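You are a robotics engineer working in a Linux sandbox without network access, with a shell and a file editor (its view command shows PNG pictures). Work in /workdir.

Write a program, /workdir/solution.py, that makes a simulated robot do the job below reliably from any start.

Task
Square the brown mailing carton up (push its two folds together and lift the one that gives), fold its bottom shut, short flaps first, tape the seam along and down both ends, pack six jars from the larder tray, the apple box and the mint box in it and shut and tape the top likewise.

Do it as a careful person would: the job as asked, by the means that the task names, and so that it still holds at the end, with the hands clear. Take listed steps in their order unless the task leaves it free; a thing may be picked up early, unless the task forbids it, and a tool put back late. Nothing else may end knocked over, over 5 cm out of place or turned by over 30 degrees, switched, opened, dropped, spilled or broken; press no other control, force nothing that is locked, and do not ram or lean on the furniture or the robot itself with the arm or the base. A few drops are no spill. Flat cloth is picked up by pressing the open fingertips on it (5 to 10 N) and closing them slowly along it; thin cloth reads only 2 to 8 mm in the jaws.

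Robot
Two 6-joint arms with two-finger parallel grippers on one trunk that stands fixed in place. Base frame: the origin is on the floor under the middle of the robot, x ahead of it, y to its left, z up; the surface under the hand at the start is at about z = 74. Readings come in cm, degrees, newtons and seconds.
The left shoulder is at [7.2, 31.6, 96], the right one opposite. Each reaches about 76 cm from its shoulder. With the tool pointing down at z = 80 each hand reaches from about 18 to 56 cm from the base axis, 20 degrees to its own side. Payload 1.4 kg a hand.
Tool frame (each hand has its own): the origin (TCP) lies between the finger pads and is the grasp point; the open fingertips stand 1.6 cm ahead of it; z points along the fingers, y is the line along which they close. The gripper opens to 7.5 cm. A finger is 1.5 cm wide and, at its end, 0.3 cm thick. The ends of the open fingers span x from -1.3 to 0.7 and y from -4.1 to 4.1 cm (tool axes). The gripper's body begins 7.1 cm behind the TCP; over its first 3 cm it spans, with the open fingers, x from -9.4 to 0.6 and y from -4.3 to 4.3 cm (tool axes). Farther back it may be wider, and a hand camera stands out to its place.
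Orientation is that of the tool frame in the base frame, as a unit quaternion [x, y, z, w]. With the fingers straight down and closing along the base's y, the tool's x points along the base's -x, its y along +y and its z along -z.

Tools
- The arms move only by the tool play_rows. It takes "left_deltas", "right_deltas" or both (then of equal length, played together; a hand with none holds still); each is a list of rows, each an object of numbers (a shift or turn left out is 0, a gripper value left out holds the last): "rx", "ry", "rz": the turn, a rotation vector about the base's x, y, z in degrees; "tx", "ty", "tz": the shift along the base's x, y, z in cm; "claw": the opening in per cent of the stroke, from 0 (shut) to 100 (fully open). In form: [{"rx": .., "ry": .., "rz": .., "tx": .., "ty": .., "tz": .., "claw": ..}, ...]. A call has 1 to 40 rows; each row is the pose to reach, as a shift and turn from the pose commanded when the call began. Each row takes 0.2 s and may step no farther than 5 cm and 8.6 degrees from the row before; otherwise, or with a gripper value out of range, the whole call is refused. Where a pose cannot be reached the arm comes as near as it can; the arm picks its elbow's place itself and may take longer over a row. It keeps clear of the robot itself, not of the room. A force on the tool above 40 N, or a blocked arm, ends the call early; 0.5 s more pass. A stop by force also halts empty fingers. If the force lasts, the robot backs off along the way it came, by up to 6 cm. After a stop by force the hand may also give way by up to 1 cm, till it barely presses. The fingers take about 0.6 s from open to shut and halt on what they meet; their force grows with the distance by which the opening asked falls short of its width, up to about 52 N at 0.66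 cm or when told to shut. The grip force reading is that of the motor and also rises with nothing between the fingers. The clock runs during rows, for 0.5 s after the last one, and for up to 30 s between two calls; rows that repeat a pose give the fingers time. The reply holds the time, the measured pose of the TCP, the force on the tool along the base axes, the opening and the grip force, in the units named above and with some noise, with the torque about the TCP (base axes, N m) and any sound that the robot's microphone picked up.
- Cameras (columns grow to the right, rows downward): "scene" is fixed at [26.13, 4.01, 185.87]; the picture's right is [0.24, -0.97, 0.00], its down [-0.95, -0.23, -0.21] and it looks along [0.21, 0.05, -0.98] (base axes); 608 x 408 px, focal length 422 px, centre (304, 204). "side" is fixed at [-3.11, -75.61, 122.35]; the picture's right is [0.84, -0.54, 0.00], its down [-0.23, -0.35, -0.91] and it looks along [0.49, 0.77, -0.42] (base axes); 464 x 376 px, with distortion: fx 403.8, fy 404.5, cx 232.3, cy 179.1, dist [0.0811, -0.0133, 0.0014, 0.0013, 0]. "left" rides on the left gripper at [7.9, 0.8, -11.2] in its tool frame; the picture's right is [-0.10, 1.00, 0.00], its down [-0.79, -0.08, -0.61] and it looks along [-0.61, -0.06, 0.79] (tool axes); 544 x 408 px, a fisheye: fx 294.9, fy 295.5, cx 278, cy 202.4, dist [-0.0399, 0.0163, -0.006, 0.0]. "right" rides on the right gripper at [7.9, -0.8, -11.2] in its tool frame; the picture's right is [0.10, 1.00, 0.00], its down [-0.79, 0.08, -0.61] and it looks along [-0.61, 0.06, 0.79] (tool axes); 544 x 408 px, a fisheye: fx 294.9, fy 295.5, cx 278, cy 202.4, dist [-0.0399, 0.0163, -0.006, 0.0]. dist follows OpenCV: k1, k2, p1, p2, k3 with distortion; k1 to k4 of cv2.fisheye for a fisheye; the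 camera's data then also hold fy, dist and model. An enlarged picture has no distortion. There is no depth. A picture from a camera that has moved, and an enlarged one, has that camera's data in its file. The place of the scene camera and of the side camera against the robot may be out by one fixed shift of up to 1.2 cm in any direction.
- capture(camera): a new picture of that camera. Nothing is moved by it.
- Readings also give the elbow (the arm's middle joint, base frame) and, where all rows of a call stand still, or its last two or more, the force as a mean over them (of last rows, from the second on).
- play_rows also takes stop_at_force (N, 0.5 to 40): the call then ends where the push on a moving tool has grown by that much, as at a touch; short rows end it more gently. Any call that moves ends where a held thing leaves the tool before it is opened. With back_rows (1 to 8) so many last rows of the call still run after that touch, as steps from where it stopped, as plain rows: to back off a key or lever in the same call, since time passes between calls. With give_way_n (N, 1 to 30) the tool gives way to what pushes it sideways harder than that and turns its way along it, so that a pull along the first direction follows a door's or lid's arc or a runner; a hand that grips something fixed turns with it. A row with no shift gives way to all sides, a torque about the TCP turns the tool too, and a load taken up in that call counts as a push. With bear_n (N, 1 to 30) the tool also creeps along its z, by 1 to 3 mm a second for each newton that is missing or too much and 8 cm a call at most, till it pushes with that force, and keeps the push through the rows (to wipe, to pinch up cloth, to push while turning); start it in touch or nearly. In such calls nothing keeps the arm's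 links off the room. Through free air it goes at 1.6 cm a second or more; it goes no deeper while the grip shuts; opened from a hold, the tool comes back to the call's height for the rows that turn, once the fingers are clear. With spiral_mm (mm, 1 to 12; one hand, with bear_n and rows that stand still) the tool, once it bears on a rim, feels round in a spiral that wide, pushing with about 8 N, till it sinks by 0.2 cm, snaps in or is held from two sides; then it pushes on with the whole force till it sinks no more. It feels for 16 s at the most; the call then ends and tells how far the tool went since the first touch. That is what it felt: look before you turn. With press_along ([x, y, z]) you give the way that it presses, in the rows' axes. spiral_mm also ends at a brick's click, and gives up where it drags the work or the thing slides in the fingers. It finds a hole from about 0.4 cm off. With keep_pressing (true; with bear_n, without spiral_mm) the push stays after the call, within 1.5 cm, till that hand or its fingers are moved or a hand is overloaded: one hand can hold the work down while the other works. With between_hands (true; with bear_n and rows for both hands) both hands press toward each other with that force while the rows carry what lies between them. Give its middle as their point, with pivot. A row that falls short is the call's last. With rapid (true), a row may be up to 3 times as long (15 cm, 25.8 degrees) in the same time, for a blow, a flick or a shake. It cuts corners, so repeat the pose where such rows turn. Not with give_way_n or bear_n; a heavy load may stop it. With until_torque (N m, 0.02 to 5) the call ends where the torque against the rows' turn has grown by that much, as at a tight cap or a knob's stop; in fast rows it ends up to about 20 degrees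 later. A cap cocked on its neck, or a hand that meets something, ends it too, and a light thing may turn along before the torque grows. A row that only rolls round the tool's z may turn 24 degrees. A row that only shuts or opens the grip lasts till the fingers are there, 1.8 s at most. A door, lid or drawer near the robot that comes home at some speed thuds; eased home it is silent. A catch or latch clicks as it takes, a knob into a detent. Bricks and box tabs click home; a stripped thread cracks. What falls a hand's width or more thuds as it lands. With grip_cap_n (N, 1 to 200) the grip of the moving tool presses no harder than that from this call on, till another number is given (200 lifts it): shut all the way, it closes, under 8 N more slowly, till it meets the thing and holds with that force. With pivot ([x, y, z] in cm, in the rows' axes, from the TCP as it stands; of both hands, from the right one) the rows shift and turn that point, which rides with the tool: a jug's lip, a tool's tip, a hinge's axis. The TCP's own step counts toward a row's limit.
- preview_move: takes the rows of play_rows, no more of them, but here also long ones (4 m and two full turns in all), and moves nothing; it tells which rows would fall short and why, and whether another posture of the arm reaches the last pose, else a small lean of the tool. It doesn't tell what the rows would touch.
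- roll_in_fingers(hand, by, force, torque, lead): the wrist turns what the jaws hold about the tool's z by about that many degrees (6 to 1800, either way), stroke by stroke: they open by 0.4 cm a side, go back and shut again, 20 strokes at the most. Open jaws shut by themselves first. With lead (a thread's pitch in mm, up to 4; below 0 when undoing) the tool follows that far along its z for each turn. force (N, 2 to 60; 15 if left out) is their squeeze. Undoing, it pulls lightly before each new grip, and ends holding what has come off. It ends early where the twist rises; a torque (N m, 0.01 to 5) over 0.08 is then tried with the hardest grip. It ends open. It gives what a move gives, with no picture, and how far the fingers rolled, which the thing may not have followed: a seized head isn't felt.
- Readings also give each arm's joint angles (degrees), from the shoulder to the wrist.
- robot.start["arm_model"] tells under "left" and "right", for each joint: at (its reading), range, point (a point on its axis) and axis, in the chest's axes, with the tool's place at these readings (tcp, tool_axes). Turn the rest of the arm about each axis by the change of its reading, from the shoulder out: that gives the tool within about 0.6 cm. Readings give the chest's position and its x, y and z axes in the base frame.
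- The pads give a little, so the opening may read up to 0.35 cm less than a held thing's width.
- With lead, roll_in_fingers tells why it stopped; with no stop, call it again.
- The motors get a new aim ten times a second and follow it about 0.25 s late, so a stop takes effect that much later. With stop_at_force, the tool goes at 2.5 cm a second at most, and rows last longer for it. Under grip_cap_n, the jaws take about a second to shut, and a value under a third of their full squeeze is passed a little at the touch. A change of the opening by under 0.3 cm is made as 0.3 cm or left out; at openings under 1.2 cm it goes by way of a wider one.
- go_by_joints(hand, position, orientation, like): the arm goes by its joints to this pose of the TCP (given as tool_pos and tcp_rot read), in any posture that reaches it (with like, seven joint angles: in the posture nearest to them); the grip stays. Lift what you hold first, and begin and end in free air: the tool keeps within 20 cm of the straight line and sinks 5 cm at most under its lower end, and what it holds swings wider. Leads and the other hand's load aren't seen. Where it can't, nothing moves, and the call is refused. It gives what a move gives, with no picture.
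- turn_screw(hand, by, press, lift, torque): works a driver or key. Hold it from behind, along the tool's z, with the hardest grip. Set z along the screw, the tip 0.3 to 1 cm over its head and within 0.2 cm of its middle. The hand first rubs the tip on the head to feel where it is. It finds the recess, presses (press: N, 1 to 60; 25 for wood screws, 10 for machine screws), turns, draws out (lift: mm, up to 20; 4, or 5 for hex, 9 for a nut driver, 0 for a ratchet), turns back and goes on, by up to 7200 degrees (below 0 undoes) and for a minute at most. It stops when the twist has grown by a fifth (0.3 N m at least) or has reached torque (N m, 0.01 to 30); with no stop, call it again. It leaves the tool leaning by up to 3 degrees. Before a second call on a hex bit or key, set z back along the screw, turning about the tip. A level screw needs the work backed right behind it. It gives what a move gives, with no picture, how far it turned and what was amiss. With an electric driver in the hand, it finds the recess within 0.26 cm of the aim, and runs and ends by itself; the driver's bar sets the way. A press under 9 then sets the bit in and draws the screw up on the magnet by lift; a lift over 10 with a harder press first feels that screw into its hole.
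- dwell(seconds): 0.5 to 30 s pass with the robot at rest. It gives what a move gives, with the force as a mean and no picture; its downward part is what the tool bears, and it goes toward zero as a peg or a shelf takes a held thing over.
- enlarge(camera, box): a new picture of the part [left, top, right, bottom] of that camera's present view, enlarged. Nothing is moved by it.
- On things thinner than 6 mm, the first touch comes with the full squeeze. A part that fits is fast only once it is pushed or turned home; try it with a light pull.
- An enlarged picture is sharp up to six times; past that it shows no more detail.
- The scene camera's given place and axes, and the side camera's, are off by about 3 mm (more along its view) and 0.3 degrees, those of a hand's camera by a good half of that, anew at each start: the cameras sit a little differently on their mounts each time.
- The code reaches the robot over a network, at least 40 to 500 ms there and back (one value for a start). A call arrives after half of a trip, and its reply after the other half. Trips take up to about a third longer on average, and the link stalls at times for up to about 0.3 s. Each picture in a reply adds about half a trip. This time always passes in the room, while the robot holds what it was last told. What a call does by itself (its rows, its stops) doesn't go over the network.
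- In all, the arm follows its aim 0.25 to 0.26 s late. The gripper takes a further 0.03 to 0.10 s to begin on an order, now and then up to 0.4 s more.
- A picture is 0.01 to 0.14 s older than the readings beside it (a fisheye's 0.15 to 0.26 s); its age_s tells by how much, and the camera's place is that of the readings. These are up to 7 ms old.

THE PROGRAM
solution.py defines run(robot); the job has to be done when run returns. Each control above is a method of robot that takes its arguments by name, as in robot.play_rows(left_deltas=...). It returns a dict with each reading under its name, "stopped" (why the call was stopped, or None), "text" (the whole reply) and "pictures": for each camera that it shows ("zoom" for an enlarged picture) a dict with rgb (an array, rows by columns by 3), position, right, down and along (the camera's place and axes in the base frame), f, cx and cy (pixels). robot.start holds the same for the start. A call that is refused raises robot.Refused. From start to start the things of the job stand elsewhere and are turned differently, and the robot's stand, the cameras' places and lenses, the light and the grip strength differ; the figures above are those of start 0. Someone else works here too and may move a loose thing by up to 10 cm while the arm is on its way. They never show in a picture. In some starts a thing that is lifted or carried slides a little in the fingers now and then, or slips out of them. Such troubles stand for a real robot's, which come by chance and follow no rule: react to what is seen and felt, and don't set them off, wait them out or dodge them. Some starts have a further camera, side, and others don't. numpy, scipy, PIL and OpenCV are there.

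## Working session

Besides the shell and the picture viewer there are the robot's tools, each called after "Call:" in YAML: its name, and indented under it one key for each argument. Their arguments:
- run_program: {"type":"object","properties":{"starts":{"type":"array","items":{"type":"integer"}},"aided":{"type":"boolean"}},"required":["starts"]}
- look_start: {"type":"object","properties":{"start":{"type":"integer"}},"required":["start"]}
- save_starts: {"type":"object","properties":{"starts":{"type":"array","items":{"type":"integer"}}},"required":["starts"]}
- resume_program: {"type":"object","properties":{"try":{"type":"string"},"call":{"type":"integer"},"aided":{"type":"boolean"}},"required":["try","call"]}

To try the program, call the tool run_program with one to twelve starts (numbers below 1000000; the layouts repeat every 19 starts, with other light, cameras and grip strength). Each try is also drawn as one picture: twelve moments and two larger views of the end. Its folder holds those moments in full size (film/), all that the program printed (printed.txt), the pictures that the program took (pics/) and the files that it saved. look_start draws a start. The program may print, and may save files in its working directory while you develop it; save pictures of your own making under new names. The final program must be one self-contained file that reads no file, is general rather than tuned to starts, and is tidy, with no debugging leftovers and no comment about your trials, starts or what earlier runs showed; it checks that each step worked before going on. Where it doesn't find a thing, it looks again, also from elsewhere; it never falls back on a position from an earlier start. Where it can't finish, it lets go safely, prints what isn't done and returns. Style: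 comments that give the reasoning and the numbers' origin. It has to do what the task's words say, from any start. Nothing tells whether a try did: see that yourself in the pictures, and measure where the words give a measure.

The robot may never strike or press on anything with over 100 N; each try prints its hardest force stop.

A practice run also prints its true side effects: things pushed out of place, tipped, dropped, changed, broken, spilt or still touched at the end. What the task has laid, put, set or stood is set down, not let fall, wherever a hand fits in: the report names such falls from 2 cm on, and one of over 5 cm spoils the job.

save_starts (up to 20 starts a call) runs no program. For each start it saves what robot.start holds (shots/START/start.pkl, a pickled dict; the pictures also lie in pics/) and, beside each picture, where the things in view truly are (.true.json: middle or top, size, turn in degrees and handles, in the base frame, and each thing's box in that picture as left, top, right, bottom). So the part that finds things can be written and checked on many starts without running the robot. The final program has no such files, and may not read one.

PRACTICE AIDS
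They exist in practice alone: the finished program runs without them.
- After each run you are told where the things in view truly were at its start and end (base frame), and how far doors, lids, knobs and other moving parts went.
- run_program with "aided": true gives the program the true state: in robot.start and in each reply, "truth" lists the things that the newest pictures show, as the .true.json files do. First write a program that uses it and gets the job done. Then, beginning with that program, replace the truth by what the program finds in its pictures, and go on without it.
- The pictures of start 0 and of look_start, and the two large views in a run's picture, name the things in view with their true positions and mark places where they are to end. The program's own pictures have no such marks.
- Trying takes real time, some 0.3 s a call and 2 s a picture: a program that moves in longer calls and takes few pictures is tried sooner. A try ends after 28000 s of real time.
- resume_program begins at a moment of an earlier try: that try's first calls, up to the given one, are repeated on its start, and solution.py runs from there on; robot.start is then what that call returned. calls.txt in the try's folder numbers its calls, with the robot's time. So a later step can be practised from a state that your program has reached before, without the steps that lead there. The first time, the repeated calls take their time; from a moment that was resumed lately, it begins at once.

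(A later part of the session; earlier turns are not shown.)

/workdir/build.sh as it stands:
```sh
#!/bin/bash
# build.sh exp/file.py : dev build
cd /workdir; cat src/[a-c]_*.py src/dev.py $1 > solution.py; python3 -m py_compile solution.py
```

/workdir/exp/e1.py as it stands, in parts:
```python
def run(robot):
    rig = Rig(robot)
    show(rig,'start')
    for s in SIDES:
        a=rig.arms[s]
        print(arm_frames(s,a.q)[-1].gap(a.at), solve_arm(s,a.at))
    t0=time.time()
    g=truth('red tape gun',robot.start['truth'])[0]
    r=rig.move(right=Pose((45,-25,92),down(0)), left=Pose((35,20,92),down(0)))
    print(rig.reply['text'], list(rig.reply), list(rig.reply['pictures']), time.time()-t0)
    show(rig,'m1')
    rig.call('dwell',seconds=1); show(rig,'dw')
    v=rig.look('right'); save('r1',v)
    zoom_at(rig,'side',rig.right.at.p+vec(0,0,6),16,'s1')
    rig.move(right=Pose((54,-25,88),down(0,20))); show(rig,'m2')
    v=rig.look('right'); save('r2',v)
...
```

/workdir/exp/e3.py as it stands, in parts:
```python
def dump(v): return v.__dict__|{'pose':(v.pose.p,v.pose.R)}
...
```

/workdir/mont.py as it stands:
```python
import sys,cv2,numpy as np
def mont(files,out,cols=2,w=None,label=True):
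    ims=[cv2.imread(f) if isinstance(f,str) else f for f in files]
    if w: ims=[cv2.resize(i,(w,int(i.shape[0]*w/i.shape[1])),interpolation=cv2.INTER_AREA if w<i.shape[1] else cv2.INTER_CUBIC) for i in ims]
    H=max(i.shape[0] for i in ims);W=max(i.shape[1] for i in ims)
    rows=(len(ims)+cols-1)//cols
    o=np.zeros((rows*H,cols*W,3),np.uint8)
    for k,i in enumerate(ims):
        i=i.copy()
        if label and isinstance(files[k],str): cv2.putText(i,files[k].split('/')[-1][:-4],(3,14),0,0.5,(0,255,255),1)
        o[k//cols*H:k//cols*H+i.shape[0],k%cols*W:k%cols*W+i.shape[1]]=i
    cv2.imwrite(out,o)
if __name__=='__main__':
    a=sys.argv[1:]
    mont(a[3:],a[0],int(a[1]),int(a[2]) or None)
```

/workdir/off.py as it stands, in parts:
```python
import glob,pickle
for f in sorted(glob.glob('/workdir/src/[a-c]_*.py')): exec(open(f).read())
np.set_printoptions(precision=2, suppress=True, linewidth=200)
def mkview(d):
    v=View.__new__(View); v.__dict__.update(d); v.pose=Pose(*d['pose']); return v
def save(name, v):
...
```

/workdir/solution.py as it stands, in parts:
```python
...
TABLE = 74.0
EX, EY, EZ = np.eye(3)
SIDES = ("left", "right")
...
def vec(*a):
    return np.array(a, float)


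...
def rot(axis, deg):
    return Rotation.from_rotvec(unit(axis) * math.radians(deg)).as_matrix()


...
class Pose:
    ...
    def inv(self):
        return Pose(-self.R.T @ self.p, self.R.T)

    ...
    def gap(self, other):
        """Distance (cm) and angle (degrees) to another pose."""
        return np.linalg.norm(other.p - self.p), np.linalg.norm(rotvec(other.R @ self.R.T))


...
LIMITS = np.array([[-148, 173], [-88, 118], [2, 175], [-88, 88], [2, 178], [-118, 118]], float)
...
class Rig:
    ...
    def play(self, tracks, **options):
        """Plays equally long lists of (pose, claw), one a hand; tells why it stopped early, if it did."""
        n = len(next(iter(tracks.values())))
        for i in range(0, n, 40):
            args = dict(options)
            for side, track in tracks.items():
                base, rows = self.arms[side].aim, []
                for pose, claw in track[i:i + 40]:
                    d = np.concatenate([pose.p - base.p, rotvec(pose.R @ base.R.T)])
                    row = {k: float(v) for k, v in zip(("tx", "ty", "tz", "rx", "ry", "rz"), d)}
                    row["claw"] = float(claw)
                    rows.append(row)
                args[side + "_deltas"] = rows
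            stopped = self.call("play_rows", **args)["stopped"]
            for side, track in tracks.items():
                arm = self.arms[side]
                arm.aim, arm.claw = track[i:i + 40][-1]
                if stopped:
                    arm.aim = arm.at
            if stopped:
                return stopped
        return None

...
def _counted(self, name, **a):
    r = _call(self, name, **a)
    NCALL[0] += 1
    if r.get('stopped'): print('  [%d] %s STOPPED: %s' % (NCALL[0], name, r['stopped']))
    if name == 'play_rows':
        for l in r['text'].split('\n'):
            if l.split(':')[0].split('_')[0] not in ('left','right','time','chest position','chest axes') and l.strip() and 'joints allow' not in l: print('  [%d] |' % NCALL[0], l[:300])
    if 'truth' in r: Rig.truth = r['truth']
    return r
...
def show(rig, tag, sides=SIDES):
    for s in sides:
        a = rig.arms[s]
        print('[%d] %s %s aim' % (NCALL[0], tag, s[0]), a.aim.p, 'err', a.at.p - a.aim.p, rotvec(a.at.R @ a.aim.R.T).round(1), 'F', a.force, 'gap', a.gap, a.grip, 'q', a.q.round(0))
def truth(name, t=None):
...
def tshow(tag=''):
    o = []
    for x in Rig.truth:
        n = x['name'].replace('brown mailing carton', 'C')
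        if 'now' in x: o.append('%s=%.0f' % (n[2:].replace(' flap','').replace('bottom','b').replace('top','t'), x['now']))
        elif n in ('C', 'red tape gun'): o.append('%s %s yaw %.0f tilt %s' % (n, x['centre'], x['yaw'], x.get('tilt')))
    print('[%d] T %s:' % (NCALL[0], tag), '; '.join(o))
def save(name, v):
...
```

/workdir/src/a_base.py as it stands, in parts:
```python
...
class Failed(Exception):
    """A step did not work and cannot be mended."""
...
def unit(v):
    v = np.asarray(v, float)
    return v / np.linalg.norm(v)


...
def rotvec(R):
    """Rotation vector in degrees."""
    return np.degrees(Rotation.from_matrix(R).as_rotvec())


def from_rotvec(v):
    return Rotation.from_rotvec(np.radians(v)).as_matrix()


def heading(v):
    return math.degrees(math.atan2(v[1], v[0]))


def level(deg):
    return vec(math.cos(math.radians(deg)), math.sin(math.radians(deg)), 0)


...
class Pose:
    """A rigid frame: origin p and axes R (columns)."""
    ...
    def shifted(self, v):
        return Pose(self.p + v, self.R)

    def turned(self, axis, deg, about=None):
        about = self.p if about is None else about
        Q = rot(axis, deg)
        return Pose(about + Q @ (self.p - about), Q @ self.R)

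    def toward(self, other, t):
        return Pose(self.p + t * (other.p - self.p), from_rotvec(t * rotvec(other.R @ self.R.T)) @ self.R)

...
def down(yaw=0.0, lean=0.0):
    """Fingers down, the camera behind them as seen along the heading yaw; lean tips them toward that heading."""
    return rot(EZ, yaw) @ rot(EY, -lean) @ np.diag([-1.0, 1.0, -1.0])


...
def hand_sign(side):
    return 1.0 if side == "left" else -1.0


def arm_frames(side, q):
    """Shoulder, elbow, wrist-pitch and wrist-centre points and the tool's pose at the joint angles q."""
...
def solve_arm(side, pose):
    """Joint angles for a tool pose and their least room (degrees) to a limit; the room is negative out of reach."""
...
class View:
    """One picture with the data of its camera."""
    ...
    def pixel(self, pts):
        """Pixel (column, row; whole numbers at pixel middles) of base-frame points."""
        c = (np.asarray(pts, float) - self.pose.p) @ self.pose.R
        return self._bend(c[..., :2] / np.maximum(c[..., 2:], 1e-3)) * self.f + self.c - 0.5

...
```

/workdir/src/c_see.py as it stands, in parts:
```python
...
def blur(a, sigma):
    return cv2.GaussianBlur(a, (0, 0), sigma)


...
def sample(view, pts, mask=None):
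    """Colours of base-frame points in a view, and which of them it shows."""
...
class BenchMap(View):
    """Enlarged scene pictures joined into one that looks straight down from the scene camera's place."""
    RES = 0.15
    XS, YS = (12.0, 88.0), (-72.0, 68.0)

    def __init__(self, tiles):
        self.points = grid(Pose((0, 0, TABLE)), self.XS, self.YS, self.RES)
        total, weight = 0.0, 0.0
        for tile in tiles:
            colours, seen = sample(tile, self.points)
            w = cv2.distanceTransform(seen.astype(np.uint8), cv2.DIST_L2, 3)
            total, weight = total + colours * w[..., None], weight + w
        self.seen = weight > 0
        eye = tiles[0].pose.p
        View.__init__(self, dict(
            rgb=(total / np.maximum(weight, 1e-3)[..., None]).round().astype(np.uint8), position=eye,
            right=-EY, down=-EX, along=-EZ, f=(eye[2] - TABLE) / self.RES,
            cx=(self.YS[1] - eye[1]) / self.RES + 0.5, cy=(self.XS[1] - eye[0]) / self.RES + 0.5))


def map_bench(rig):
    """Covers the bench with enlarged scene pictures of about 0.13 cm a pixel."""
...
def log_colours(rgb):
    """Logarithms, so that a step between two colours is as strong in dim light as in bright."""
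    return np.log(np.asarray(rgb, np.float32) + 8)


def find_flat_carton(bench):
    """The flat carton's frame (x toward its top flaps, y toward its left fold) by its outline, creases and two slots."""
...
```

```bash
cd /workdir; cat > src/b_robot.py <<'E'


# -------------------------------------------------------------------- motion

class ArmModel:
    """Where a tool truly is at given joint readings.

    Its 14 numbers: six joint offsets, the shift and the tilt of the arm's foot, and the shift of the camera on its mount.
    """
    USUAL = np.r_[0, 0.4, np.zeros(8), -0.9, np.zeros(3)]
    SPREAD = np.r_[0.4, 0.4, 0.5, 2.5, 2.0, 2.5, 1.5, 1.5, 0.4, 0.3, 0.3, 0.18, 0.18, 0.18]
    GIVE = vec(0, 0.25, 0.7, 3.3, 5.0, 0)   # degrees that each joint yields behind its motor for 1 kg at 1 m
    MASSES = (1.2, 1.0, 0.7, 0.9)           # kg: upper arm, forearm, wrist, hand

    def __init__(self, side, numbers=None):
        self.side = side
        self.numbers = self.USUAL.copy() if numbers is None else numbers
        foot, tilt = vec(6, 30 * hand_sign(side), 92), from_rotvec([*self.numbers[9:11], 0])
        self.foot = Pose(foot - tilt @ foot + self.numbers[6:9], tilt)
        self.mount = Pose(self.numbers[11:14])

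    def offsets(self, q, load=None):
        shoulder, elbow, pitch, centre, tool = arm_frames(self.side, q)
        points = [(shoulder + elbow) / 2, (elbow + pitch) / 2, (pitch + centre) / 2, centre + 7 * tool.R[:, 2]]
        weights = list(zip(points, self.MASSES)) + ([(tool(load[0]), load[1])] if load else [])
        s = hand_sign(self.side)
        across = level(90 - s * q[0])
        joints = ((1, shoulder, across), (2, elbow, across), (3, pitch, across),
                  (4, centre, s * np.cross(unit(centre - pitch), across)))
        torque = np.zeros(6)
        for k, origin, axis in joints:
            torque[k] = np.cross(sum(m * (p - origin) for p, m in weights[min(k - 1, 3):]), -EZ) @ axis / 100
        return self.numbers[:6] + self.GIVE * torque

    def true_pose(self, q, read, load=None):
        bent = arm_frames(self.side, q + self.offsets(q, load))[-1]
        return self.foot @ bent @ arm_frames(self.side, q)[-1].inv() @ read

    def joints_for(self, pose, load=None):
        q = solve_arm(self.side, self.foot.inv() @ pose)[0]
        return q - self.offsets(q, load)


class Arm:
    """One arm: aim and at are true poses, told and read are the same in the motors' terms."""

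    def __init__(self, side, reply):
        self.side, self.model, self.load = side, ArmModel(side), None
        self.take(reply)
        self.aim, self.told, self.claw = self.at, self.read, 100.0

    def take(self, reply):
        s = self.side
        self.q = np.delete(np.array(reply[s + "_joint angles"], float), 2)
        self.read = Pose(reply[s + "_tool_pos"], Rotation.from_quat(reply[s + "_tcp_rot"]).as_matrix())
        self.at = self.model.true_pose(self.q, self.read, self.load)
        self.force = np.array(reply[s + "_ft_force"], float)
        self.gap = float(reply[s + "_finger_gap"])
        self.grip = float(reply[s + "_finger_force"])

    def refit(self, model=None, load=None):
        """Takes up a new model or load; the arm stays where it is."""
        self.model, self.load = model or self.model, load
        self.at = self.model.true_pose(self.q, self.read, load)
        self.aim = self.model.true_pose(self.q, self.told, load)

    def command(self, pose):
        q = np.clip(self.model.joints_for(pose, self.load), LIMITS[:, 0] + 0.5, LIMITS[:, 1] - 0.5)
        return arm_frames(self.side, q)[-1]

    def room(self, pose):
        """Degrees to the nearest joint limit at this true pose."""
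        q = self.model.joints_for(pose, self.load)
        return min(solve_arm(self.side, self.model.foot.inv() @ pose)[1], np.min(q - LIMITS[:, 0]), np.min(LIMITS[:, 1] - q))


class Rig:
    """The robot, driven by true poses in the scene camera's frame."""

    def __init__(self, robot):
        self.robot = robot
        self.arms = {s: Arm(s, robot.start) for s in SIDES}
        self.left, self.right = self.arms["left"], self.arms["right"]
        self.scene_drop = 0.0
        self.scene = View(robot.start["pictures"]["scene"])

    def call(self, name, **args):
        reply = getattr(self.robot, name)(**args)
        if "left_tool_pos" in reply:
            for arm in self.arms.values():
                arm.take(reply)
        return reply

    def play(self, tracks, **options):
        """Plays equally long lists of (pose, claw), one a hand; tells why it stopped early, if it did."""
        n = len(next(iter(tracks.values())))
        for i in range(0, n, 40):
            args, ends = dict(options), {}
            for side, track in tracks.items():
                arm, rows = self.arms[side], []
                for pose, claw in track[i:i + 40]:
                    ends[side] = told = arm.command(pose)
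                    d = np.r_[told.p - arm.told.p, rotvec(told.R @ arm.told.R.T), claw]
                    rows.append({k: float(v) for k, v in zip(("tx", "ty", "tz", "rx", "ry", "rz", "claw"), d)})
                args[side + "_deltas"] = rows
            stopped = self.call("play_rows", **args)["stopped"]
            for side, track in tracks.items():
                arm = self.arms[side]
                (arm.aim, arm.claw), arm.told = track[i:i + 40][-1], ends[side]
                if stopped:
                    arm.aim, arm.told = arm.at, arm.read
            if stopped:
                return stopped
        return None

    def move(self, left=None, right=None, claw=None, step=3.0, turn=7.0, hold=0, **options):
        """Straight moves through a pose or a list of poses; two hands pass their n-th poses together."""
        goals = {s: g if isinstance(g, list) else [g] for s, g in zip(SIDES, (left, right)) if g is not None}
        legs = max(len(g) for g in goals.values())
        claws = claw if isinstance(claw, dict) else {s: claw for s in goals}
        tracks = {s: [] for s in goals}
        last = {s: self.arms[s].aim for s in goals}
        for k in range(legs):
            nxt = {s: g[min(k, len(g) - 1)] for s, g in goals.items()}
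            gaps = [last[s].gap(nxt[s]) for s in goals]
            n = max(1, math.ceil(max(max(d / step, a / turn) for d, a in gaps)))
            for s in goals:
                c = self.arms[s].claw if claws.get(s) is None else claws[s]
                tracks[s] += [(last[s].toward(nxt[s], (i + 1) / n), c) for i in range(n)]
            last = nxt
        for track in tracks.values():
            track += track[-1:] * hold
        return self.play(tracks, **options)

    def _placed(self, camera, picture):
        view = View(picture)
        if camera in SIDES:
            arm = self.arms[camera]
            view.pose = arm.at @ arm.model.mount @ arm.read.inv() @ view.pose
        elif camera == "scene":
            view.pose = view.pose.shifted(-self.scene_drop * EZ)
        return view

    def look(self, camera="scene"):
        return self._placed(camera, self.call("capture", camera=camera)["pictures"][camera])

    def zoom(self, camera, box):
        reply = self.call("enlarge", camera=camera, box=[int(round(b)) for b in box])
        return self._placed(camera, reply["pictures"]["zoom"])

    def close_up(self, point, half):
        """An enlarged scene picture that shows at least half cm round the point."""
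        size = vec(*self.scene.rgb.shape[1::-1])
        reach = half * self.scene.f[0] / ((point - self.scene.pose.p) @ self.scene.pose.R[:, 2])
        reach = size * min(reach / size[1], 0.5)
        middle = np.clip(self.scene.pixel(point), reach, size - reach)
        return self.zoom("scene", [*(middle - reach), *(middle + reach)])
E
cat > src/d_calib.py <<'E'


# --------------------------------------------------------------- calibration

def grain(rgb, valid, sigma):
    """The wood's pattern without light and shade: a band pass, scaled to even contrast."""
    g, k = log_colours(rgb.mean(-1)), valid.astype(np.float32)
    d = (blur(g * k, sigma) / (blur(k, sigma) + 1e-4) - blur(g * k, 3 * sigma) / (blur(k, 3 * sigma) + 1e-4)) * k
    return d / np.sqrt(blur(d * d, 5 * sigma) / (blur(k, 5 * sigma) + 1e-3) + 0.006 ** 2)


def beside_fingers(view):
    """Mask of a hand picture without the black gripper and the lens's dark corners."""
    dark = cv2.morphologyEx((view.rgb.max(-1) < 60).astype(np.uint8), cv2.MORPH_OPEN, np.ones((7, 7), np.uint8))
    mask = 1 - cv2.dilate(dark, np.ones((15, 15), np.uint8))
    mask[300:] = mask[:3] = mask[:, :3] = mask[:, -3:] = 0
    return mask


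def locate_camera(bench, bare, view, pivot):
    """A hand camera's true pose, found by laying its picture of the bench over the map; None if they don't match."""
    res, first = bench.RES, view.pose
    col, row = bench.pixel(vec(*(first.p + 10 * first.R[:, 2])[:2], TABLE)).astype(int)
    part = (slice(max(row - 200, 0), row + 200), slice(max(col - 200, 0), col + 200))
    pts, rgb, known = bench.points[part], bench.rgb[part].astype(np.float32), bare[part]
    near = np.linalg.norm(pts[..., :2] - first.p[:2], axis=-1) < 1.3 * (first.p[2] - TABLE)
    mask = beside_fingers(view)

    # The error is mostly a turn about the fingertips: try each yaw, and let a shift stand in for the tilt.
    wood, best = np.pad(grain(rgb[::2, ::2], known[::2, ::2], 1.0), 14), (-np.inf, None)
    for yaw in np.arange(-9, 9.1, 1.5):
        view.pose = first.turned(EZ, yaw, pivot)
        colours, seen = sample(view, pts[::2, ::2], mask)
        match = cv2.matchTemplate(wood, grain(colours, seen & near[::2, ::2], 1.0), cv2.TM_CCORR)
        shift = (14 - np.array(np.unravel_index(match.argmax(), match.shape))) * 2 * res
        best = max(best, (match.max(), view.pose.shifted(vec(*shift, 0))), key=lambda b: b[0])
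    view.pose = best[1]

    # Gauss-Newton on all six freedoms; places that don't correlate (things, shadows) lose their weight.
    for sigma, skip, rounds in ((1.5, 2, 8), (1.0, 2, 6), (1.2, 1, 5)):
        p, k, n = pts[::skip, ::skip], known[::skip, ::skip], near[::skip, ::skip]
        a = grain(rgb[::skip, ::skip], k, sigma)
        for _ in range(rounds):
            colours, seen = sample(view, p, mask)
            b = grain(colours, seen & n & k, sigma)
            use = cv2.erode((seen & n & k).astype(np.uint8), np.ones((5, 5), np.uint8)) > 0
            alike = (blur(a * b, 8 * sigma) / np.sqrt(blur(a * a, 8 * sigma) * blur(b * b, 8 * sigma) + 1e-3))[use]
            if use.sum() < 1000:
                return None
            weight = np.clip(alike, 0, 1) ** 3 / (1 + (a - b)[use] ** 2)
            slope = -np.stack(np.gradient((a + b) / 2), -1)[use] / (res * skip)
            ray = p[use] - view.pose.p
            normal = np.column_stack([slope, -(slope * ray[:, :2]).sum(1) / ray[:, 2]])
            J = np.hstack([normal, np.radians(np.cross(ray, normal))])
            change = 1.3 * np.linalg.solve(J.T @ (J * weight[:, None]) + np.eye(6), J.T @ (weight * (b - a)[use]))
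            view.pose = Pose(view.pose.p + change[:3], from_rotvec(change[3:]) @ view.pose.R)
    good = (alike > 0.6).sum() > 8000 and np.abs(change).max() < 0.04
    return view.pose if good else None


def fit_arms(shots, nadir):
    """Both arms' models and the map's scale from (side, joints, read tool pose, read camera pose, true camera pose)."""
    def misfits(x):
        models = {s: ArmModel(s, ArmModel.USUAL + x[14 * k:14 * k + 14] * ArmModel.SPREAD) for k, s in enumerate(SIDES)}
        rows = []
        for side, q, read, camera, found in shots:
            guess = models[side].true_pose(q, read) @ models[side].mount @ read.inv() @ camera
            place_ = nadir + (1 + 0.006 * x[28]) * (guess.p - nadir)
            rows.append(np.r_[(found.p - place_) / 0.07, rotvec(found.R @ guess.R.T) / 0.15])
        return models, np.array(rows)

    x = np.zeros(29)
    for loss in ("linear", "cauchy"):
        x = optimize.least_squares(lambda v: np.r_[misfits(v)[1].ravel(), v], x, loss=loss, f_scale=2.5, max_nfev=8).x
    models, rows = misfits(x)
    return models, 0.006 * x[28], np.sqrt((rows ** 2).mean(1))


# Looks for the left arm (the right one mirrors them): place, heading, lean, and turns about the tool's x and z.
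CALIBRATION_LOOKS = (((38, 44, 96), 45, 15, 10, 0), ((52, 36, 94), -25, 25, -15, -20), ((54, 20, 93), 10, 15, 15, -35),
                     ((46, 16, 95), -45, 25, 0, 15), ((32, 18, 91), -10, 0, -15, -45), ((30, 30, 97), 0, 20, 20, 55),
                     ((44, 40, 92), 15, 5, -20, 50), ((28, 44, 93), 50, 5, 0, -40))


def calibrate(rig, bench, bare):
    """The motors' readings are some degrees off: measure both arms against the scene camera's map."""
    shots = []
    for rise in (0.0, 2.5):
        for (x, y, z), yaw, lean, swing, roll in CALIBRATION_LOOKS:
            goals = {}
            for side in SIDES:
                s = hand_sign(side)
                goals[side] = Pose((x - rise, s * y, z + rise), down(s * yaw, lean) @ rot(EX, s * swing) @ rot(EZ, s * roll))
            rig.move(**goals, step=4.5, turn=8.2, hold=1)
            for side, arm in rig.arms.items():
                view = rig.look(side)
                camera = arm.read @ (arm.at @ arm.model.mount).inv() @ view.pose
                found = locate_camera(bench, bare, view, arm.at.p)
                if found is not None:
                    shots.append((side, arm.q, arm.read, camera, found))
        models, scale, misfit = fit_arms(shots, vec(*bench.pose.p[:2], TABLE))
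        good = [sum(shot[0] == side and m < 2.5 for shot, m in zip(shots, misfit)) for side in SIDES]
        if min(good) >= 4:
            break
    else:
        raise Failed("the hand cameras could not be matched with the scene camera")
    for side, arm in rig.arms.items():
        arm.refit(models[side])
    # A map that came out too large was taken from lower down than the camera's data say.
    rig.scene_drop = (bench.pose.p[2] - TABLE) * scale / (1 + scale)
    bench.pose = bench.pose.shifted(-rig.scene_drop * EZ)
    return good, misfit
E
cat > src/e_job.py <<'E'


# ----------------------------------------------------------------- the job

TIP = vec(-0.3, 0, 1.6)     # middle of the shut fingertips in the tool's frame


def tip_at(point, R):
    return Pose(point - R @ TIP, R)


PARK = {s: Pose((14, 56 * hand_sign(s), 98), down(60 * hand_sign(s))) for s in SIDES}


class Job:
    def __init__(self, robot):
        self.rig = Rig(robot)

    def survey(self):
        rig = self.rig
        rig.move(**PARK, step=4.5, turn=8.2)
        bench = map_bench(rig)
        flat, _ = find_flat_carton(bench)
        inside = np.abs(flat.inv()(bench.points))
        bare = bench.seen & ((inside[..., 0] > FLAT_WIDE / 2 + 3) | (inside[..., 1] > FLAT_LONG / 2 + 3))
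        print(calibrate(rig, bench, bare), rig.scene_drop, [a.model.numbers for a in rig.arms.values()])
        self.flat, _ = find_flat_carton(bench)
        self.bench = bench
E
cat > src/dev.py <<'E'


# ---- dev helpers
import pickle, os, time, sys, io
np.set_printoptions(precision=2, suppress=True, linewidth=200)
NCALL = [0]
_call = Rig.call
def _counted(self, name, **a):
    r = _call(self, name, **a)
    NCALL[0] += 1
    if r.get('stopped'): print('  [%d] %s STOPPED: %s' % (NCALL[0], name, r['stopped']))
    if name == 'play_rows':
        for l in r['text'].split('\n'):
            if l.split(':')[0].split('_')[0] not in ('left','right','time','chest position','chest axes') and l.strip() and 'joints allow' not in l: print('  [%d] |' % NCALL[0], l[:300])
    if 'truth' in r: Rig.truth = r['truth']
    if 'time' in r: Rig.time = r['time']
    return r
Rig.call = _counted
Rig.truth = []; Rig.time = 0
_play = Rig.play
def _checked(self, tracks, **o):
    for s, tr in tracks.items():
        rooms = [self.arms[s].room(p) for p, c in tr]
        if min(rooms) < 0.5:
            k = int(np.argmin(rooms)); print('  [%d] LIMIT %s room %.1f at row %d/%d' % (NCALL[0] + 1, s, rooms[k], k, len(tr)), tr[k][0].p, self.arms[s].model.joints_for(tr[k][0]).round(0))
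    return _play(self, tracks, **o)
Rig.play = _checked
def show(rig, tag, sides=SIDES):
    for s in sides:
        a = rig.arms[s]
        print('[%d] %s %s aim' % (NCALL[0], tag, s[0]), a.aim.p.round(1), 'err', a.at.p - a.aim.p, rotvec(a.at.R @ a.aim.R.T).round(1), 'F', a.force.round(0), 'gap', a.gap, 'q', a.q.round(0).astype(int))
def truth(name, t=None):
    return [x for x in (t or Rig.truth) if x['name'] == name]
def tshow(tag=''):
    o = []
    for x in Rig.truth:
        n = x['name'].replace('brown mailing carton', 'C')
        if 'now' in x: o.append('%s=%.0f' % (n[2:].replace(' flap','').replace(' bottom','B').replace(' top','T').replace(' wall','W'), x['now']))
        elif n in ('C', 'red tape gun'): o.append('%s %s yaw %.0f tilt %s' % (n, x['centre'], x['yaw'], x.get('tilt')))
    print('[%d] T %s:' % (NCALL[0], tag), '; '.join(sorted(o)))
def save(name, v):
    cv2.imwrite(name + '.png', cv2.cvtColor(v.rgb if isinstance(v, View) else v, cv2.COLOR_RGB2BGR))
NSNAP = [0]
def snap(rig, p, half=22, cams=('scene', 'side'), tag=''):
    for cam in cams:
        if cam in SIDES: z = rig.look(cam)
        elif cam == 'scene': z = rig.close_up(np.array(p, float), half)
        else:
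            v = getattr(rig, 'sideview', None)
            if v is None: continue
            c = v.pixel(p); h = half * v.f[0] / np.linalg.norm(v.pose.p - p)
            H, W = v.rgb.shape[:2]
            hw, hh = min(h * W / H, W / 2), min(h, H / 2)
            c = np.clip(c, [hw, hh], [W - hw, H - hh])
            z = rig.zoom(cam, [c[0] - hw, c[1] - hh, c[0] + hw, c[1] + hh])
        save('s%02d_%s_%s' % (NSNAP[0], tag, cam), z); NSNAP[0] += 1
    tshow(tag)
def _plain(o):
    if isinstance(o, (Pose, View, Arm, ArmModel, Rig, Job)) or type(o).__module__ == Pose.__module__ and hasattr(o, '__dict__') and not isinstance(o, type):
        return ('__obj__', type(o).__name__, {k: _plain(v) for k, v in o.__dict__.items() if k not in ('robot', 'left', 'right') or not isinstance(o, Rig)})
    if isinstance(o, dict): return {k: _plain(v) for k, v in o.items()}
    if isinstance(o, list): return [_plain(v) for v in o]
    if isinstance(o, tuple): return tuple(_plain(v) for v in o)
    return o
def _live(o):
    if isinstance(o, tuple) and len(o) == 3 and isinstance(o[0], str) and o[0] == '__obj__':
        c = globals()[o[1]]; x = c.__new__(c); x.__dict__.update({k: _live(v) for k, v in o[2].items()}); return x
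    if isinstance(o, dict): return {k: _live(v) for k, v in o.items()}
    if isinstance(o, list): return [_live(v) for v in o]
    if isinstance(o, tuple): return tuple(_live(v) for v in o)
    return o
def checkpoint(job, name):
    job.rig.call('dwell', seconds=0.5)
    pickle.dump((NCALL[0], _plain(job)), open('ck_%s.pkl' % name, 'wb'))
    print('CHECKPOINT', name, 'call', NCALL[0], 'time', Rig.time)
def begin(robot, run=None, name=None):
    if run is None:
        job = Job(robot)
        if 'side' in robot.start['pictures']: job.rig.sideview = View(robot.start['pictures']['side'])
        return job
    NCALL[0], o = pickle.load(open('/workdir/runs/%s/ck_%s.pkl' % (run, name), 'rb'))
    job = _live(o); rig = job.rig
    rig.robot = robot; rig.left, rig.right = rig.arms['left'], rig.arms['right']
    if 'truth' in robot.start: Rig.truth = robot.start['truth']
    return job
E
sed -i 's/src\/\[a-c\]_\*/src\/[a-z]_*/' build.sh off.py
cat > exp/e4.py <<'E'
def run(robot):
    job=begin(robot); rig=job.rig
    job.survey()
    F=job.flat; print(F.p,heading(F.R[:,0]))
    def lp(y,z,lean): return F@tip_at(vec(0,y,z),rot(EX,-lean)@down(0,10))
    def rp(y,z,lean): return F@tip_at(vec(0,y,z),rot(EX,lean)@down(0,10))
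    h=FLAT_LONG/2
    rig.move(left=lp(h+1.5,14,15),right=rp(-h-1.5,14,35),claw=0)
    checkpoint(job,'a')
    rig.move(left=lp(h+1.5,0.3,15),right=rp(-h-1.5,0.3,35),step=2); show(rig,'down')
    snap(rig,F(0,0,5),tag='down')
    rig.move(left=lp(h+0.2,0.3,15),right=rp(-h+0.3,0.3,35),step=0.3); show(rig,'touch'); tshow()
    last=0
    for end in (10,30,60,90):
        L,R=[],[]
        for t in np.arange(last+5,end+1,5):
            c,s=math.cos(math.radians(t)),math.sin(math.radians(t))
            L.append(lp(h+0.2-7*(1-c),0.3,15+15*t/90)); R.append(rp(-h+0.3+8*(1-c),max(0.3,14*s),35))
        last=end
        rig.move(left=L,right=R,step=1); show(rig,'lift%d'%end)
        snap(rig,F(0,0,5),tag='l%d'%end,cams=('side',))
    checkpoint(job,'b')
    rig.move(right=rp(-h-3,14,35),step=1)
    snap(rig,F(0,0,5),tag='rel')
E
./build.sh exp/e4.py
python3 - <<'E'
exec(open('/workdir/off.py').read())
for (x, y, z), yaw, lean, swing, roll in CALIBRATION_LOOKS:
    q,r=solve_arm('left',Pose((x,y,z),down(yaw,lean)@rot(EX,swing)@rot(EZ,roll))); print(q.round(0),round(r))
E
```

```text
[-28.  10.  98.  55.  85.  16.] 33
[-6. 26. 84. 41. 90. -8.] 47
[ 4. 40. 65. 57. 79. 49.] 31
[ 19.  20.  89.  49.  79. -39.] 39
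[ 26.  13. 105.  66. 104.  61.] 22
[ -6. -19. 123.  58.  68. -61.] 30
[ -3.  34.  78.  67. 111. -37.] 21
[-39.  -0. 116.  60.  91.  51.] 28
```

Call:
run_program:
  starts: [2]
  aided: true

```text
start 2: the program ran to its end; ended at 82 s after 50 calls; force stops 1, the hardest at 41 N; side effects: none; picture: runs/006_start2/film.png
truly, at the start (base frame, cm): brown mailing carton middle [42.4, 0.3, 74.2], turned -110.0 degrees; jar middle [57.4, 30.7, 77.7], turned -90.0 degrees; brown mailing carton inside top [38.4, 1.7, 81.8], turned -110.0 degrees; jar middle [57.4, 22.3, 77.7], turned -81.0 degrees; jar middle [49.5, 30.7, 77.7], turned -81.0 degrees; jar middle [49.5, 22.3, 77.7], turned -99.0 degrees; jar middle [41.6, 30.7, 77.7], turned -99.0 degrees; jar middle [41.6, 22.3, 77.7], turned -90.0 degrees; apple box middle [43.8, -51.8, 77.6], turned -102.0 degrees; mint box middle [56.1, -49.3, 77.6], turned -58.0 degrees; brown mailing carton back bottom flap middle [29.1, -10.8, 75.1], turned to 0.0 degrees (shut 90.0, open 0.0); brown mailing carton back wall middle [37.1, -13.8, 75.1], turned to 178.0 degrees (shut 90.0, open 0.0); brown mailing carton right bottom flap middle [28.2, -14.2, 74.4], turned to -0.0 degrees (shut 90.0, open 0.0); brown mailing carton right wall middle [35.9, -17.1, 74.4], turned to 2.0 degrees (shut 90.0, open 0.0); brown mailing carton back top flap middle [45.2, -16.8, 75.1], turned to 0.0 degrees (shut 90.0, open 0.0); brown mailing carton right top flap middle [43.6, -19.9, 74.4], turned to -0.0 degrees (shut 90.0, open 0.0)
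truly, at the end (base frame, cm): jar middle [57.4, 30.7, 77.7], turned -90.0 degrees; brown mailing carton inside top [37.9, 1.1, 81.9], turned -112.0 degrees; jar middle [57.4, 22.3, 77.7], turned -81.0 degrees; jar middle [49.5, 30.7, 77.7], turned -81.0 degrees; jar middle [49.5, 22.3, 77.7], turned -99.0 degrees; jar middle [41.6, 30.7, 77.7], turned -99.0 degrees; jar middle [41.6, 22.3, 77.7], turned -90.0 degrees; apple box middle [43.8, -51.8, 77.6], turned -102.0 degrees; mint box middle [56.1, -49.3, 77.6], turned -58.0 degrees; brown mailing carton left wall middle [43.1, 2.8, 74.8], turned to 2.0 degrees (shut 90.0, open 0.0); brown mailing carton left bottom flap middle [35.5, 5.9, 74.8], turned to 0.2 degrees (shut 90.0, open 0.0); brown mailing carton left top flap middle [50.8, -0.3, 74.8], turned to 0.2 degrees (shut 90.0, open 0.0); brown mailing carton front bottom flap middle [33.8, 2.8, 74.2], turned to -0.0 degrees (shut 90.0, open 0.0); larder tray middle [49.5, 26.5, 74.7], turned -90.0 degrees; brown mailing carton front top flap middle [49.8, -3.7, 74.2], turned to -0.0 degrees (shut 90.0, open 0.0); brown mailing carton right wall middle [34.8, -17.6, 74.4], turned to 2.0 degrees (shut 90.0, open 0.0)
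truly, parts that move: brown mailing carton back bottom flap turns from 90 (shut) to 0 (open) degrees: 0 at the start, 0 to 0 on the way, 0 at the end; brown mailing carton back wall turns from 90 (shut) to 0 (open) degrees: 178 at the start, 178 to 178 on the way, 178 at the end; brown mailing carton right bottom flap turns from 90 (shut) to 0 (open) degrees: -0 at the start, -0 to -0 on the way, -0 at the end; brown mailing carton right wall turns from 90 (shut) to 0 (open) degrees: 2 at the start, 2 to 2 on the way, 2 at the end; brown mailing carton back top flap turns from 90 (shut) to 0 (open) degrees: 0 at the start, 0 to 0 on the way, 0 at the end; brown mailing carton right top flap turns from 90 (shut) to 0 (open) degrees: -0 at the start, -0 to -0 on the way, 0 at the end; brown mailing carton front top flap turns from 90 (shut) to 0 (open) degrees: 0 at the start, 0 to 0 on the way, -0 at the end; brown mailing carton left wall turns from 90 (shut) to 0 (open) degrees: 2 at the start, 2 to 2 on the way, 2 at the end
wn l aim [46.9 12.9 75.8] err [-0.11  0.13  0.13] [0.1 0.1 0.2] F [-3.  0.  1.] gap 0.0 q [17 49 86 34 74  7]
[35] down r aim [ 32.7 -26.   75.5] err [ 0.06 -0.04  0.04] [ 0.2 -0.1 -0.1] F [-2. -2.  7.] gap 0.0 q [-16  23 150 -12  56  13]
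[37] T down: backW=178; leftB=0; leftT=0; leftW=2; rightB=-0; rightT=-0; rightW=2
[38] touch l aim [46.4 11.7 75.8] err [-0.12  0.06 -0.05] [-0.1  0.2 -0. ] F [-2.  1.  1.] gap 0.0 q [19 49 86 34 74  8]
[38] touch r aim [ 33.3 -24.3  75.5] err [-0.14 -0.21  0.06] [-0.3  0.3 -0.1] F [-3. -6.  8.] gap 0.0 q [-11  22 150 -14  58  18]
[38] T : backW=178; leftB=0; leftT=0; leftW=2; rightB=-0; rightT=-0; rightW=2
[39] lift10 l aim [46.4 11.6 75.8] err [-0.    0.19 -0.01] [ 0.7 -0.1 -0.1] F [-0. -0.  1.] gap 0.0 q [18 50 86 34 73  8]
[39] lift10 r aim [ 33.4 -24.2  77.7] err [-0.06 -0.08 -0.15] [-0.6  0.1  0.2] F [ 1. -1. -2.] gap 0.0 q [-11  17 150  -8  58  18]
[40] T l10: backW=178; leftB=0; leftT=0; leftW=2; rightB=-0; rightT=-0; rightW=2
[41] lift30 l aim [46.1 10.9 75.7] err [ 0.21  0.82 -0.12] [ 2.1 -0.7  0.1] F [2. 3. 2.] gap 0.0 q [18 50 86 34 72  8]
[41] lift30 r aim [ 33.7 -23.3  82.2] err [-0.22 -0.44 -0.41] [-1.8  0.6 -0. ] F [-2. -3. -1.] gap 0.0 q [ -8   6 147   5  60  21]
[42] T l30: backW=178; leftB=0; leftT=0; leftW=2; rightB=-0; rightT=-0; rightW=2
[43] lift60 l aim [45.3  8.6 75.7] err [ 0.86  2.75 -0.28] [ 7.  -2.4 -0.3] F [ 3. 14. 11.] gap 0.0 q [18 50 86 33 72  8]
[43] lift60 r aim [ 34.7 -20.5  87.4] err [-0.89 -1.96 -1.29] [-6.7  2.3 -0.5] F [ -5. -12.   1.] gap 0.0 q [ -2  -3 140  19  67  26]
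[44] T l60: backW=178; leftB=0; leftT=0; leftW=2; rightB=-0; rightT=-0; rightW=2
  [45] play_rows STOPPED: stopped in row 6 (left hand): the force on the tool passed its limit at 41 N (the readings are from after the stop); the commanded pose is now the measured one
  [45] | stops so far: 1, the hardest at 41 N
  [45] | stopped in row 6 (left hand): the force on the tool passed its limit at 41 N (the readings are from after the stop); the commanded pose is now the measured one
[45] lift90 l aim [46.1 11.4 75.3] err [0. 0. 0.] [0. 0. 0.] F [0. 2. 4.] gap 0.0 q [20 49 87 32 76  9]
[45] lift90 r aim [ 33.4 -22.6  86.2] err [0. 0. 0.] [0. 0. 0.] F [-0. -0. -0.] gap 0.0 q [  5  -3 136  26  80  30]
[46] T l90: backW=178; frontB=-0; leftB=0; leftT=0; leftW=2; rightT=0; rightW=2
CHECKPOINT b call 47 time 77.9
  [48] | stops so far: 1, the hardest at 41 N
[50] T rel: frontB=-0; frontT=-0; leftB=0; leftT=0; leftW=2; rightW=2
```

```bash
cd /workdir; cat > last.sh <<'E'
#!/bin/bash
# last.sh [cols] [width] [glob]: montage of the snaps of the newest run
d=$(ls -d /workdir/runs/* | sort | tail -1); python3 /workdir/mont.py /workdir/v.png ${1:-3} ${2:-464} $d/${3:-s[0-9]*}.png; echo $d
E
chmod +x last.sh; head -c 1200 runs/006_start2/printed.txt; ./last.sh
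```

```text
([np.int64(7), np.int64(6)], array([0.99, 0.49, 1.26, 0.44, 0.71, 1.62, 0.86, 1.43, 1.4 , 0.59, 1.57, 1.01, 0.81])) 0.1426718996023709 [array([ 0.12,  0.85,  0.25,  0.17,  0.23, -7.19,  0.99, -0.26, -0.17, -0.1 , -1.06,  0.24, -0.11, -0.19]), array([-0.08,  0.57, -0.47,  3.8 ,  0.75, -1.28,  2.19,  0.49, -0.1 ,  0.26, -0.47, -0.04,  0.22,  0.07])]
[40.42 -6.51 74.  ] -19.999999999999996
CHECKPOINT a call 34 time 58.8
[35] down l aim [46.9 12.9 75.8] err [-0.11  0.13  0.13] [0.1 0.1 0.2] F [-3.  0.  1.] gap 0.0 q [17 49 86 34 74  7]
[35] down r aim [ 32.7 -26.   75.5] err [ 0.06 -0.04  0.04] [ 0.2 -0.1 -0.1] F [-2. -2.  7.] gap 0.0 q [-16  23 150 -12  56  13]
[37] T down: backW=178; leftB=0; leftT=0; leftW=2; rightB=-0; rightT=-0; rightW=2
[38] touch l aim [46.4 11.7 75.8] err [-0.12  0.06 -0.05] [-0.1  0.2 -0. ] F [-2.  1.  1.] gap 0.0 q [19 49 86 34 74  8]
[38] touch r aim [ 33.3 -24.3  75.5] err [-0.14 -0.21  0.06] [-0.3  0.3 -0.1] F [-3. -6.  8.] gap 0.0 q [-11  22 150 -14  58  18]
[38] T : backW=178; leftB=0; leftT=0; leftW=2; rightB=-0; rightT=-0; rightW=2
[39] lift10 l aim [46.4 11.6 75.8] err [-0.    0.19 -0.01] [ 0.7 -0.1 -0.1] F [-0. -0.  1.] gap 0.0 q [18 50 86 34 73  8]
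/workdir/runs/006_start2
```

View /workdir/v.png

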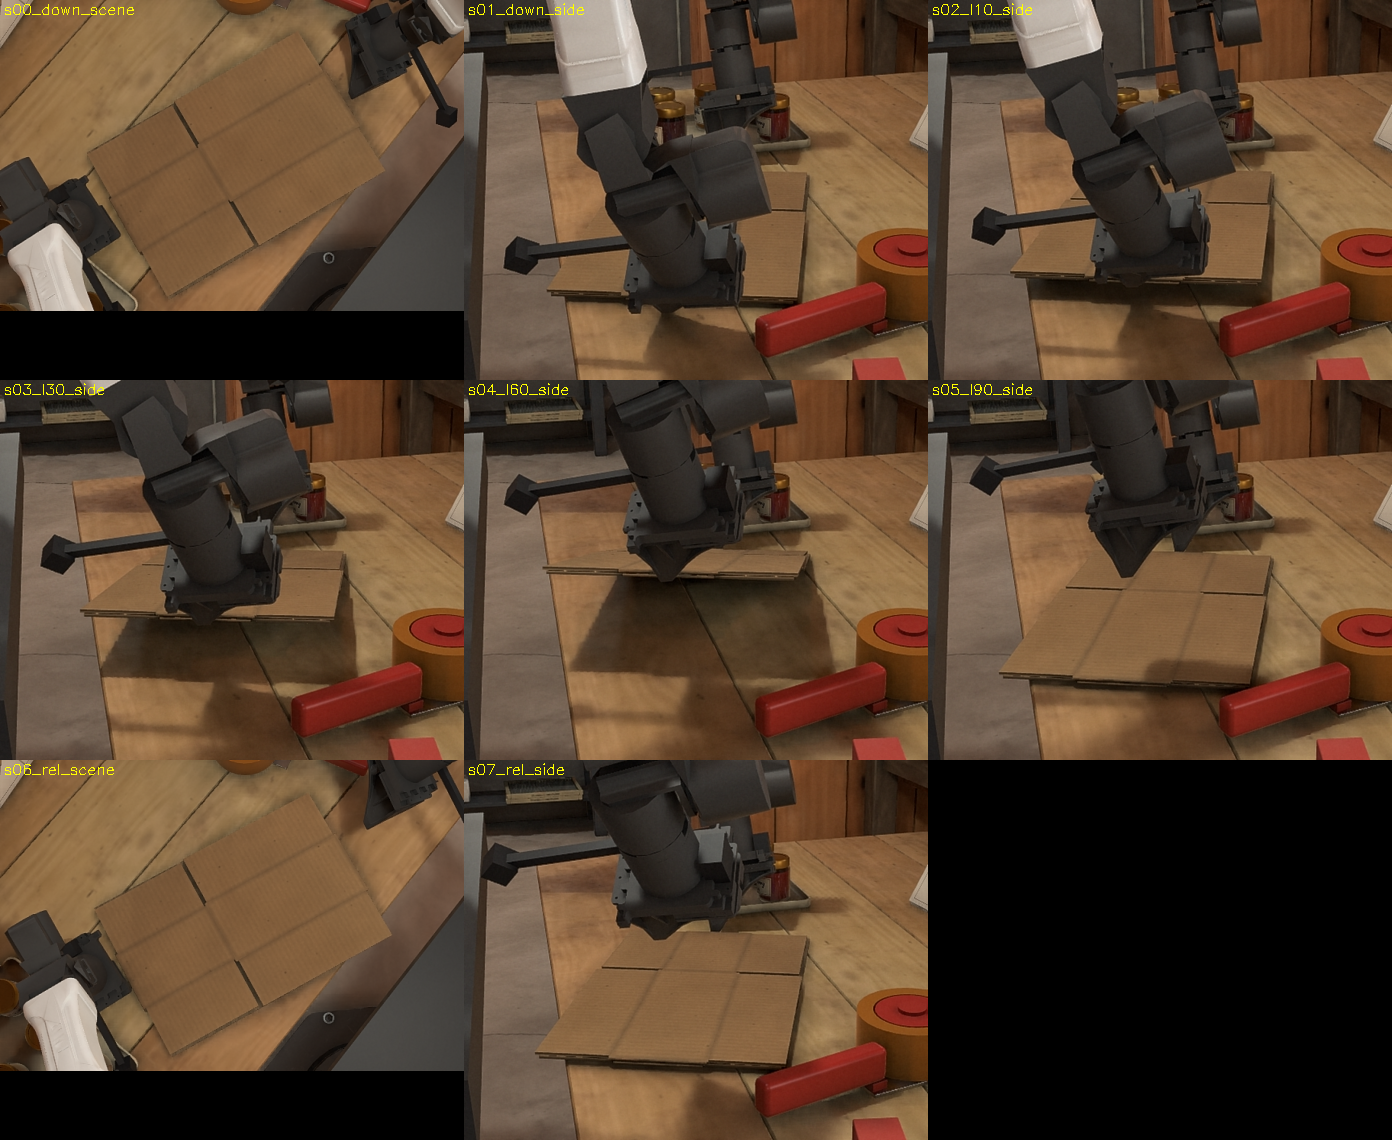

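```bash
cd /workdir
cat >> src/dev.py <<'E'
def jacobian(side, q):
    T0 = arm_frames(side, q)[-1]; J = np.zeros((6, 6))
    for k in range(6):
        d = np.zeros(6); d[k] = 0.01; T = arm_frames(side, q + d)[-1]
        J[:, k] = np.r_[(T.p - T0.p) / 100, np.radians(rotvec(T.R @ T0.R.T))] / math.radians(0.01)
    return J
E
cat > exp/e5.py <<'E'
def run(robot):
    job=begin(robot,'006_start2','a'); rig=job.rig
    F=job.flat
    def lp(y,z,lean): return F@tip_at(vec(0,y,z),rot(EX,-lean)@down(0,10))
    def rp(y,z,lean): return F@tip_at(vec(0,y,z),rot(EX,lean)@down(0,10))
    h=FLAT_LONG/2; LOG=[]
    def log():
        r=rig.call('dwell',seconds=0.5)
        for s,a in rig.arms.items():
            LOG.append((s,a.q-solve_arm(s,a.told)[0],jacobian(s,a.q).T@np.r_[a.force,r[s+'_moment']]))
        o=[]
        for s,a in rig.arms.items():
            t=F.inv()@a.at; o.append('%s tip %s lean %.0f F %s'%(s[0],t(TIP),math.degrees(math.asin(t.R[1,2])),(F.R.T@a.force).round(0)))
        print(*o,[x['now'] for x in Rig.truth if 'wall' in x['name']])
    for ll,lz,rl,rz in ((32,0.15,32,0.7),(32,0.15,12,0.5),(25,0.15,25,0.3),(35,0.2,40,0.9)):
        print('trial',ll,lz,rl,rz)
        rig.move(left=lp(h+1.5,lz+0.2,ll),right=rp(-h-1.5,rz,rl),step=2)
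        L,R=lp(h+0.25,lz,ll),rp(-h-0.25,rz,rl)
        rig.move(left=L,right=R,step=0.5); log()
        def pushed(s,P,f):
            q=solve_arm(s,P)[0]; tau=jacobian(s,q).T@np.r_[f,0,0,0]
            return arm_frames(s,q+np.degrees(tau/vec(80,80,80,20,20,20)))[-1]
        for f,up in ((8,0),(16,0),(24,0),(24,0.6),(24,1.5),(24,3)):
            rig.move(left=pushed('left',L,-f*F.R[:,1]),right=pushed('right',R.shifted(up*EZ),f*F.R[:,1]),step=0.4,turn=1.5); log()
        snap(rig,F(0,0,5),cams=('side',))
        if max(x['now'] for x in Rig.truth if 'wall' in x['name'] and 'back' not in x['name'])>4: break
        rig.move(left=L,right=R,step=0.6)
    for k in range(6):
        e=np.array([l[1][k] for l in LOG]); t=np.array([l[2][k] for l in LOG])
        print('J',k+1,'K Nm/rad',(e@t)/(e@e)*57.3,'corr',np.corrcoef(e,t)[0,1],'range',e.min(),e.max())
E
./build.sh exp/e5.py
```

```text
(no output)
```

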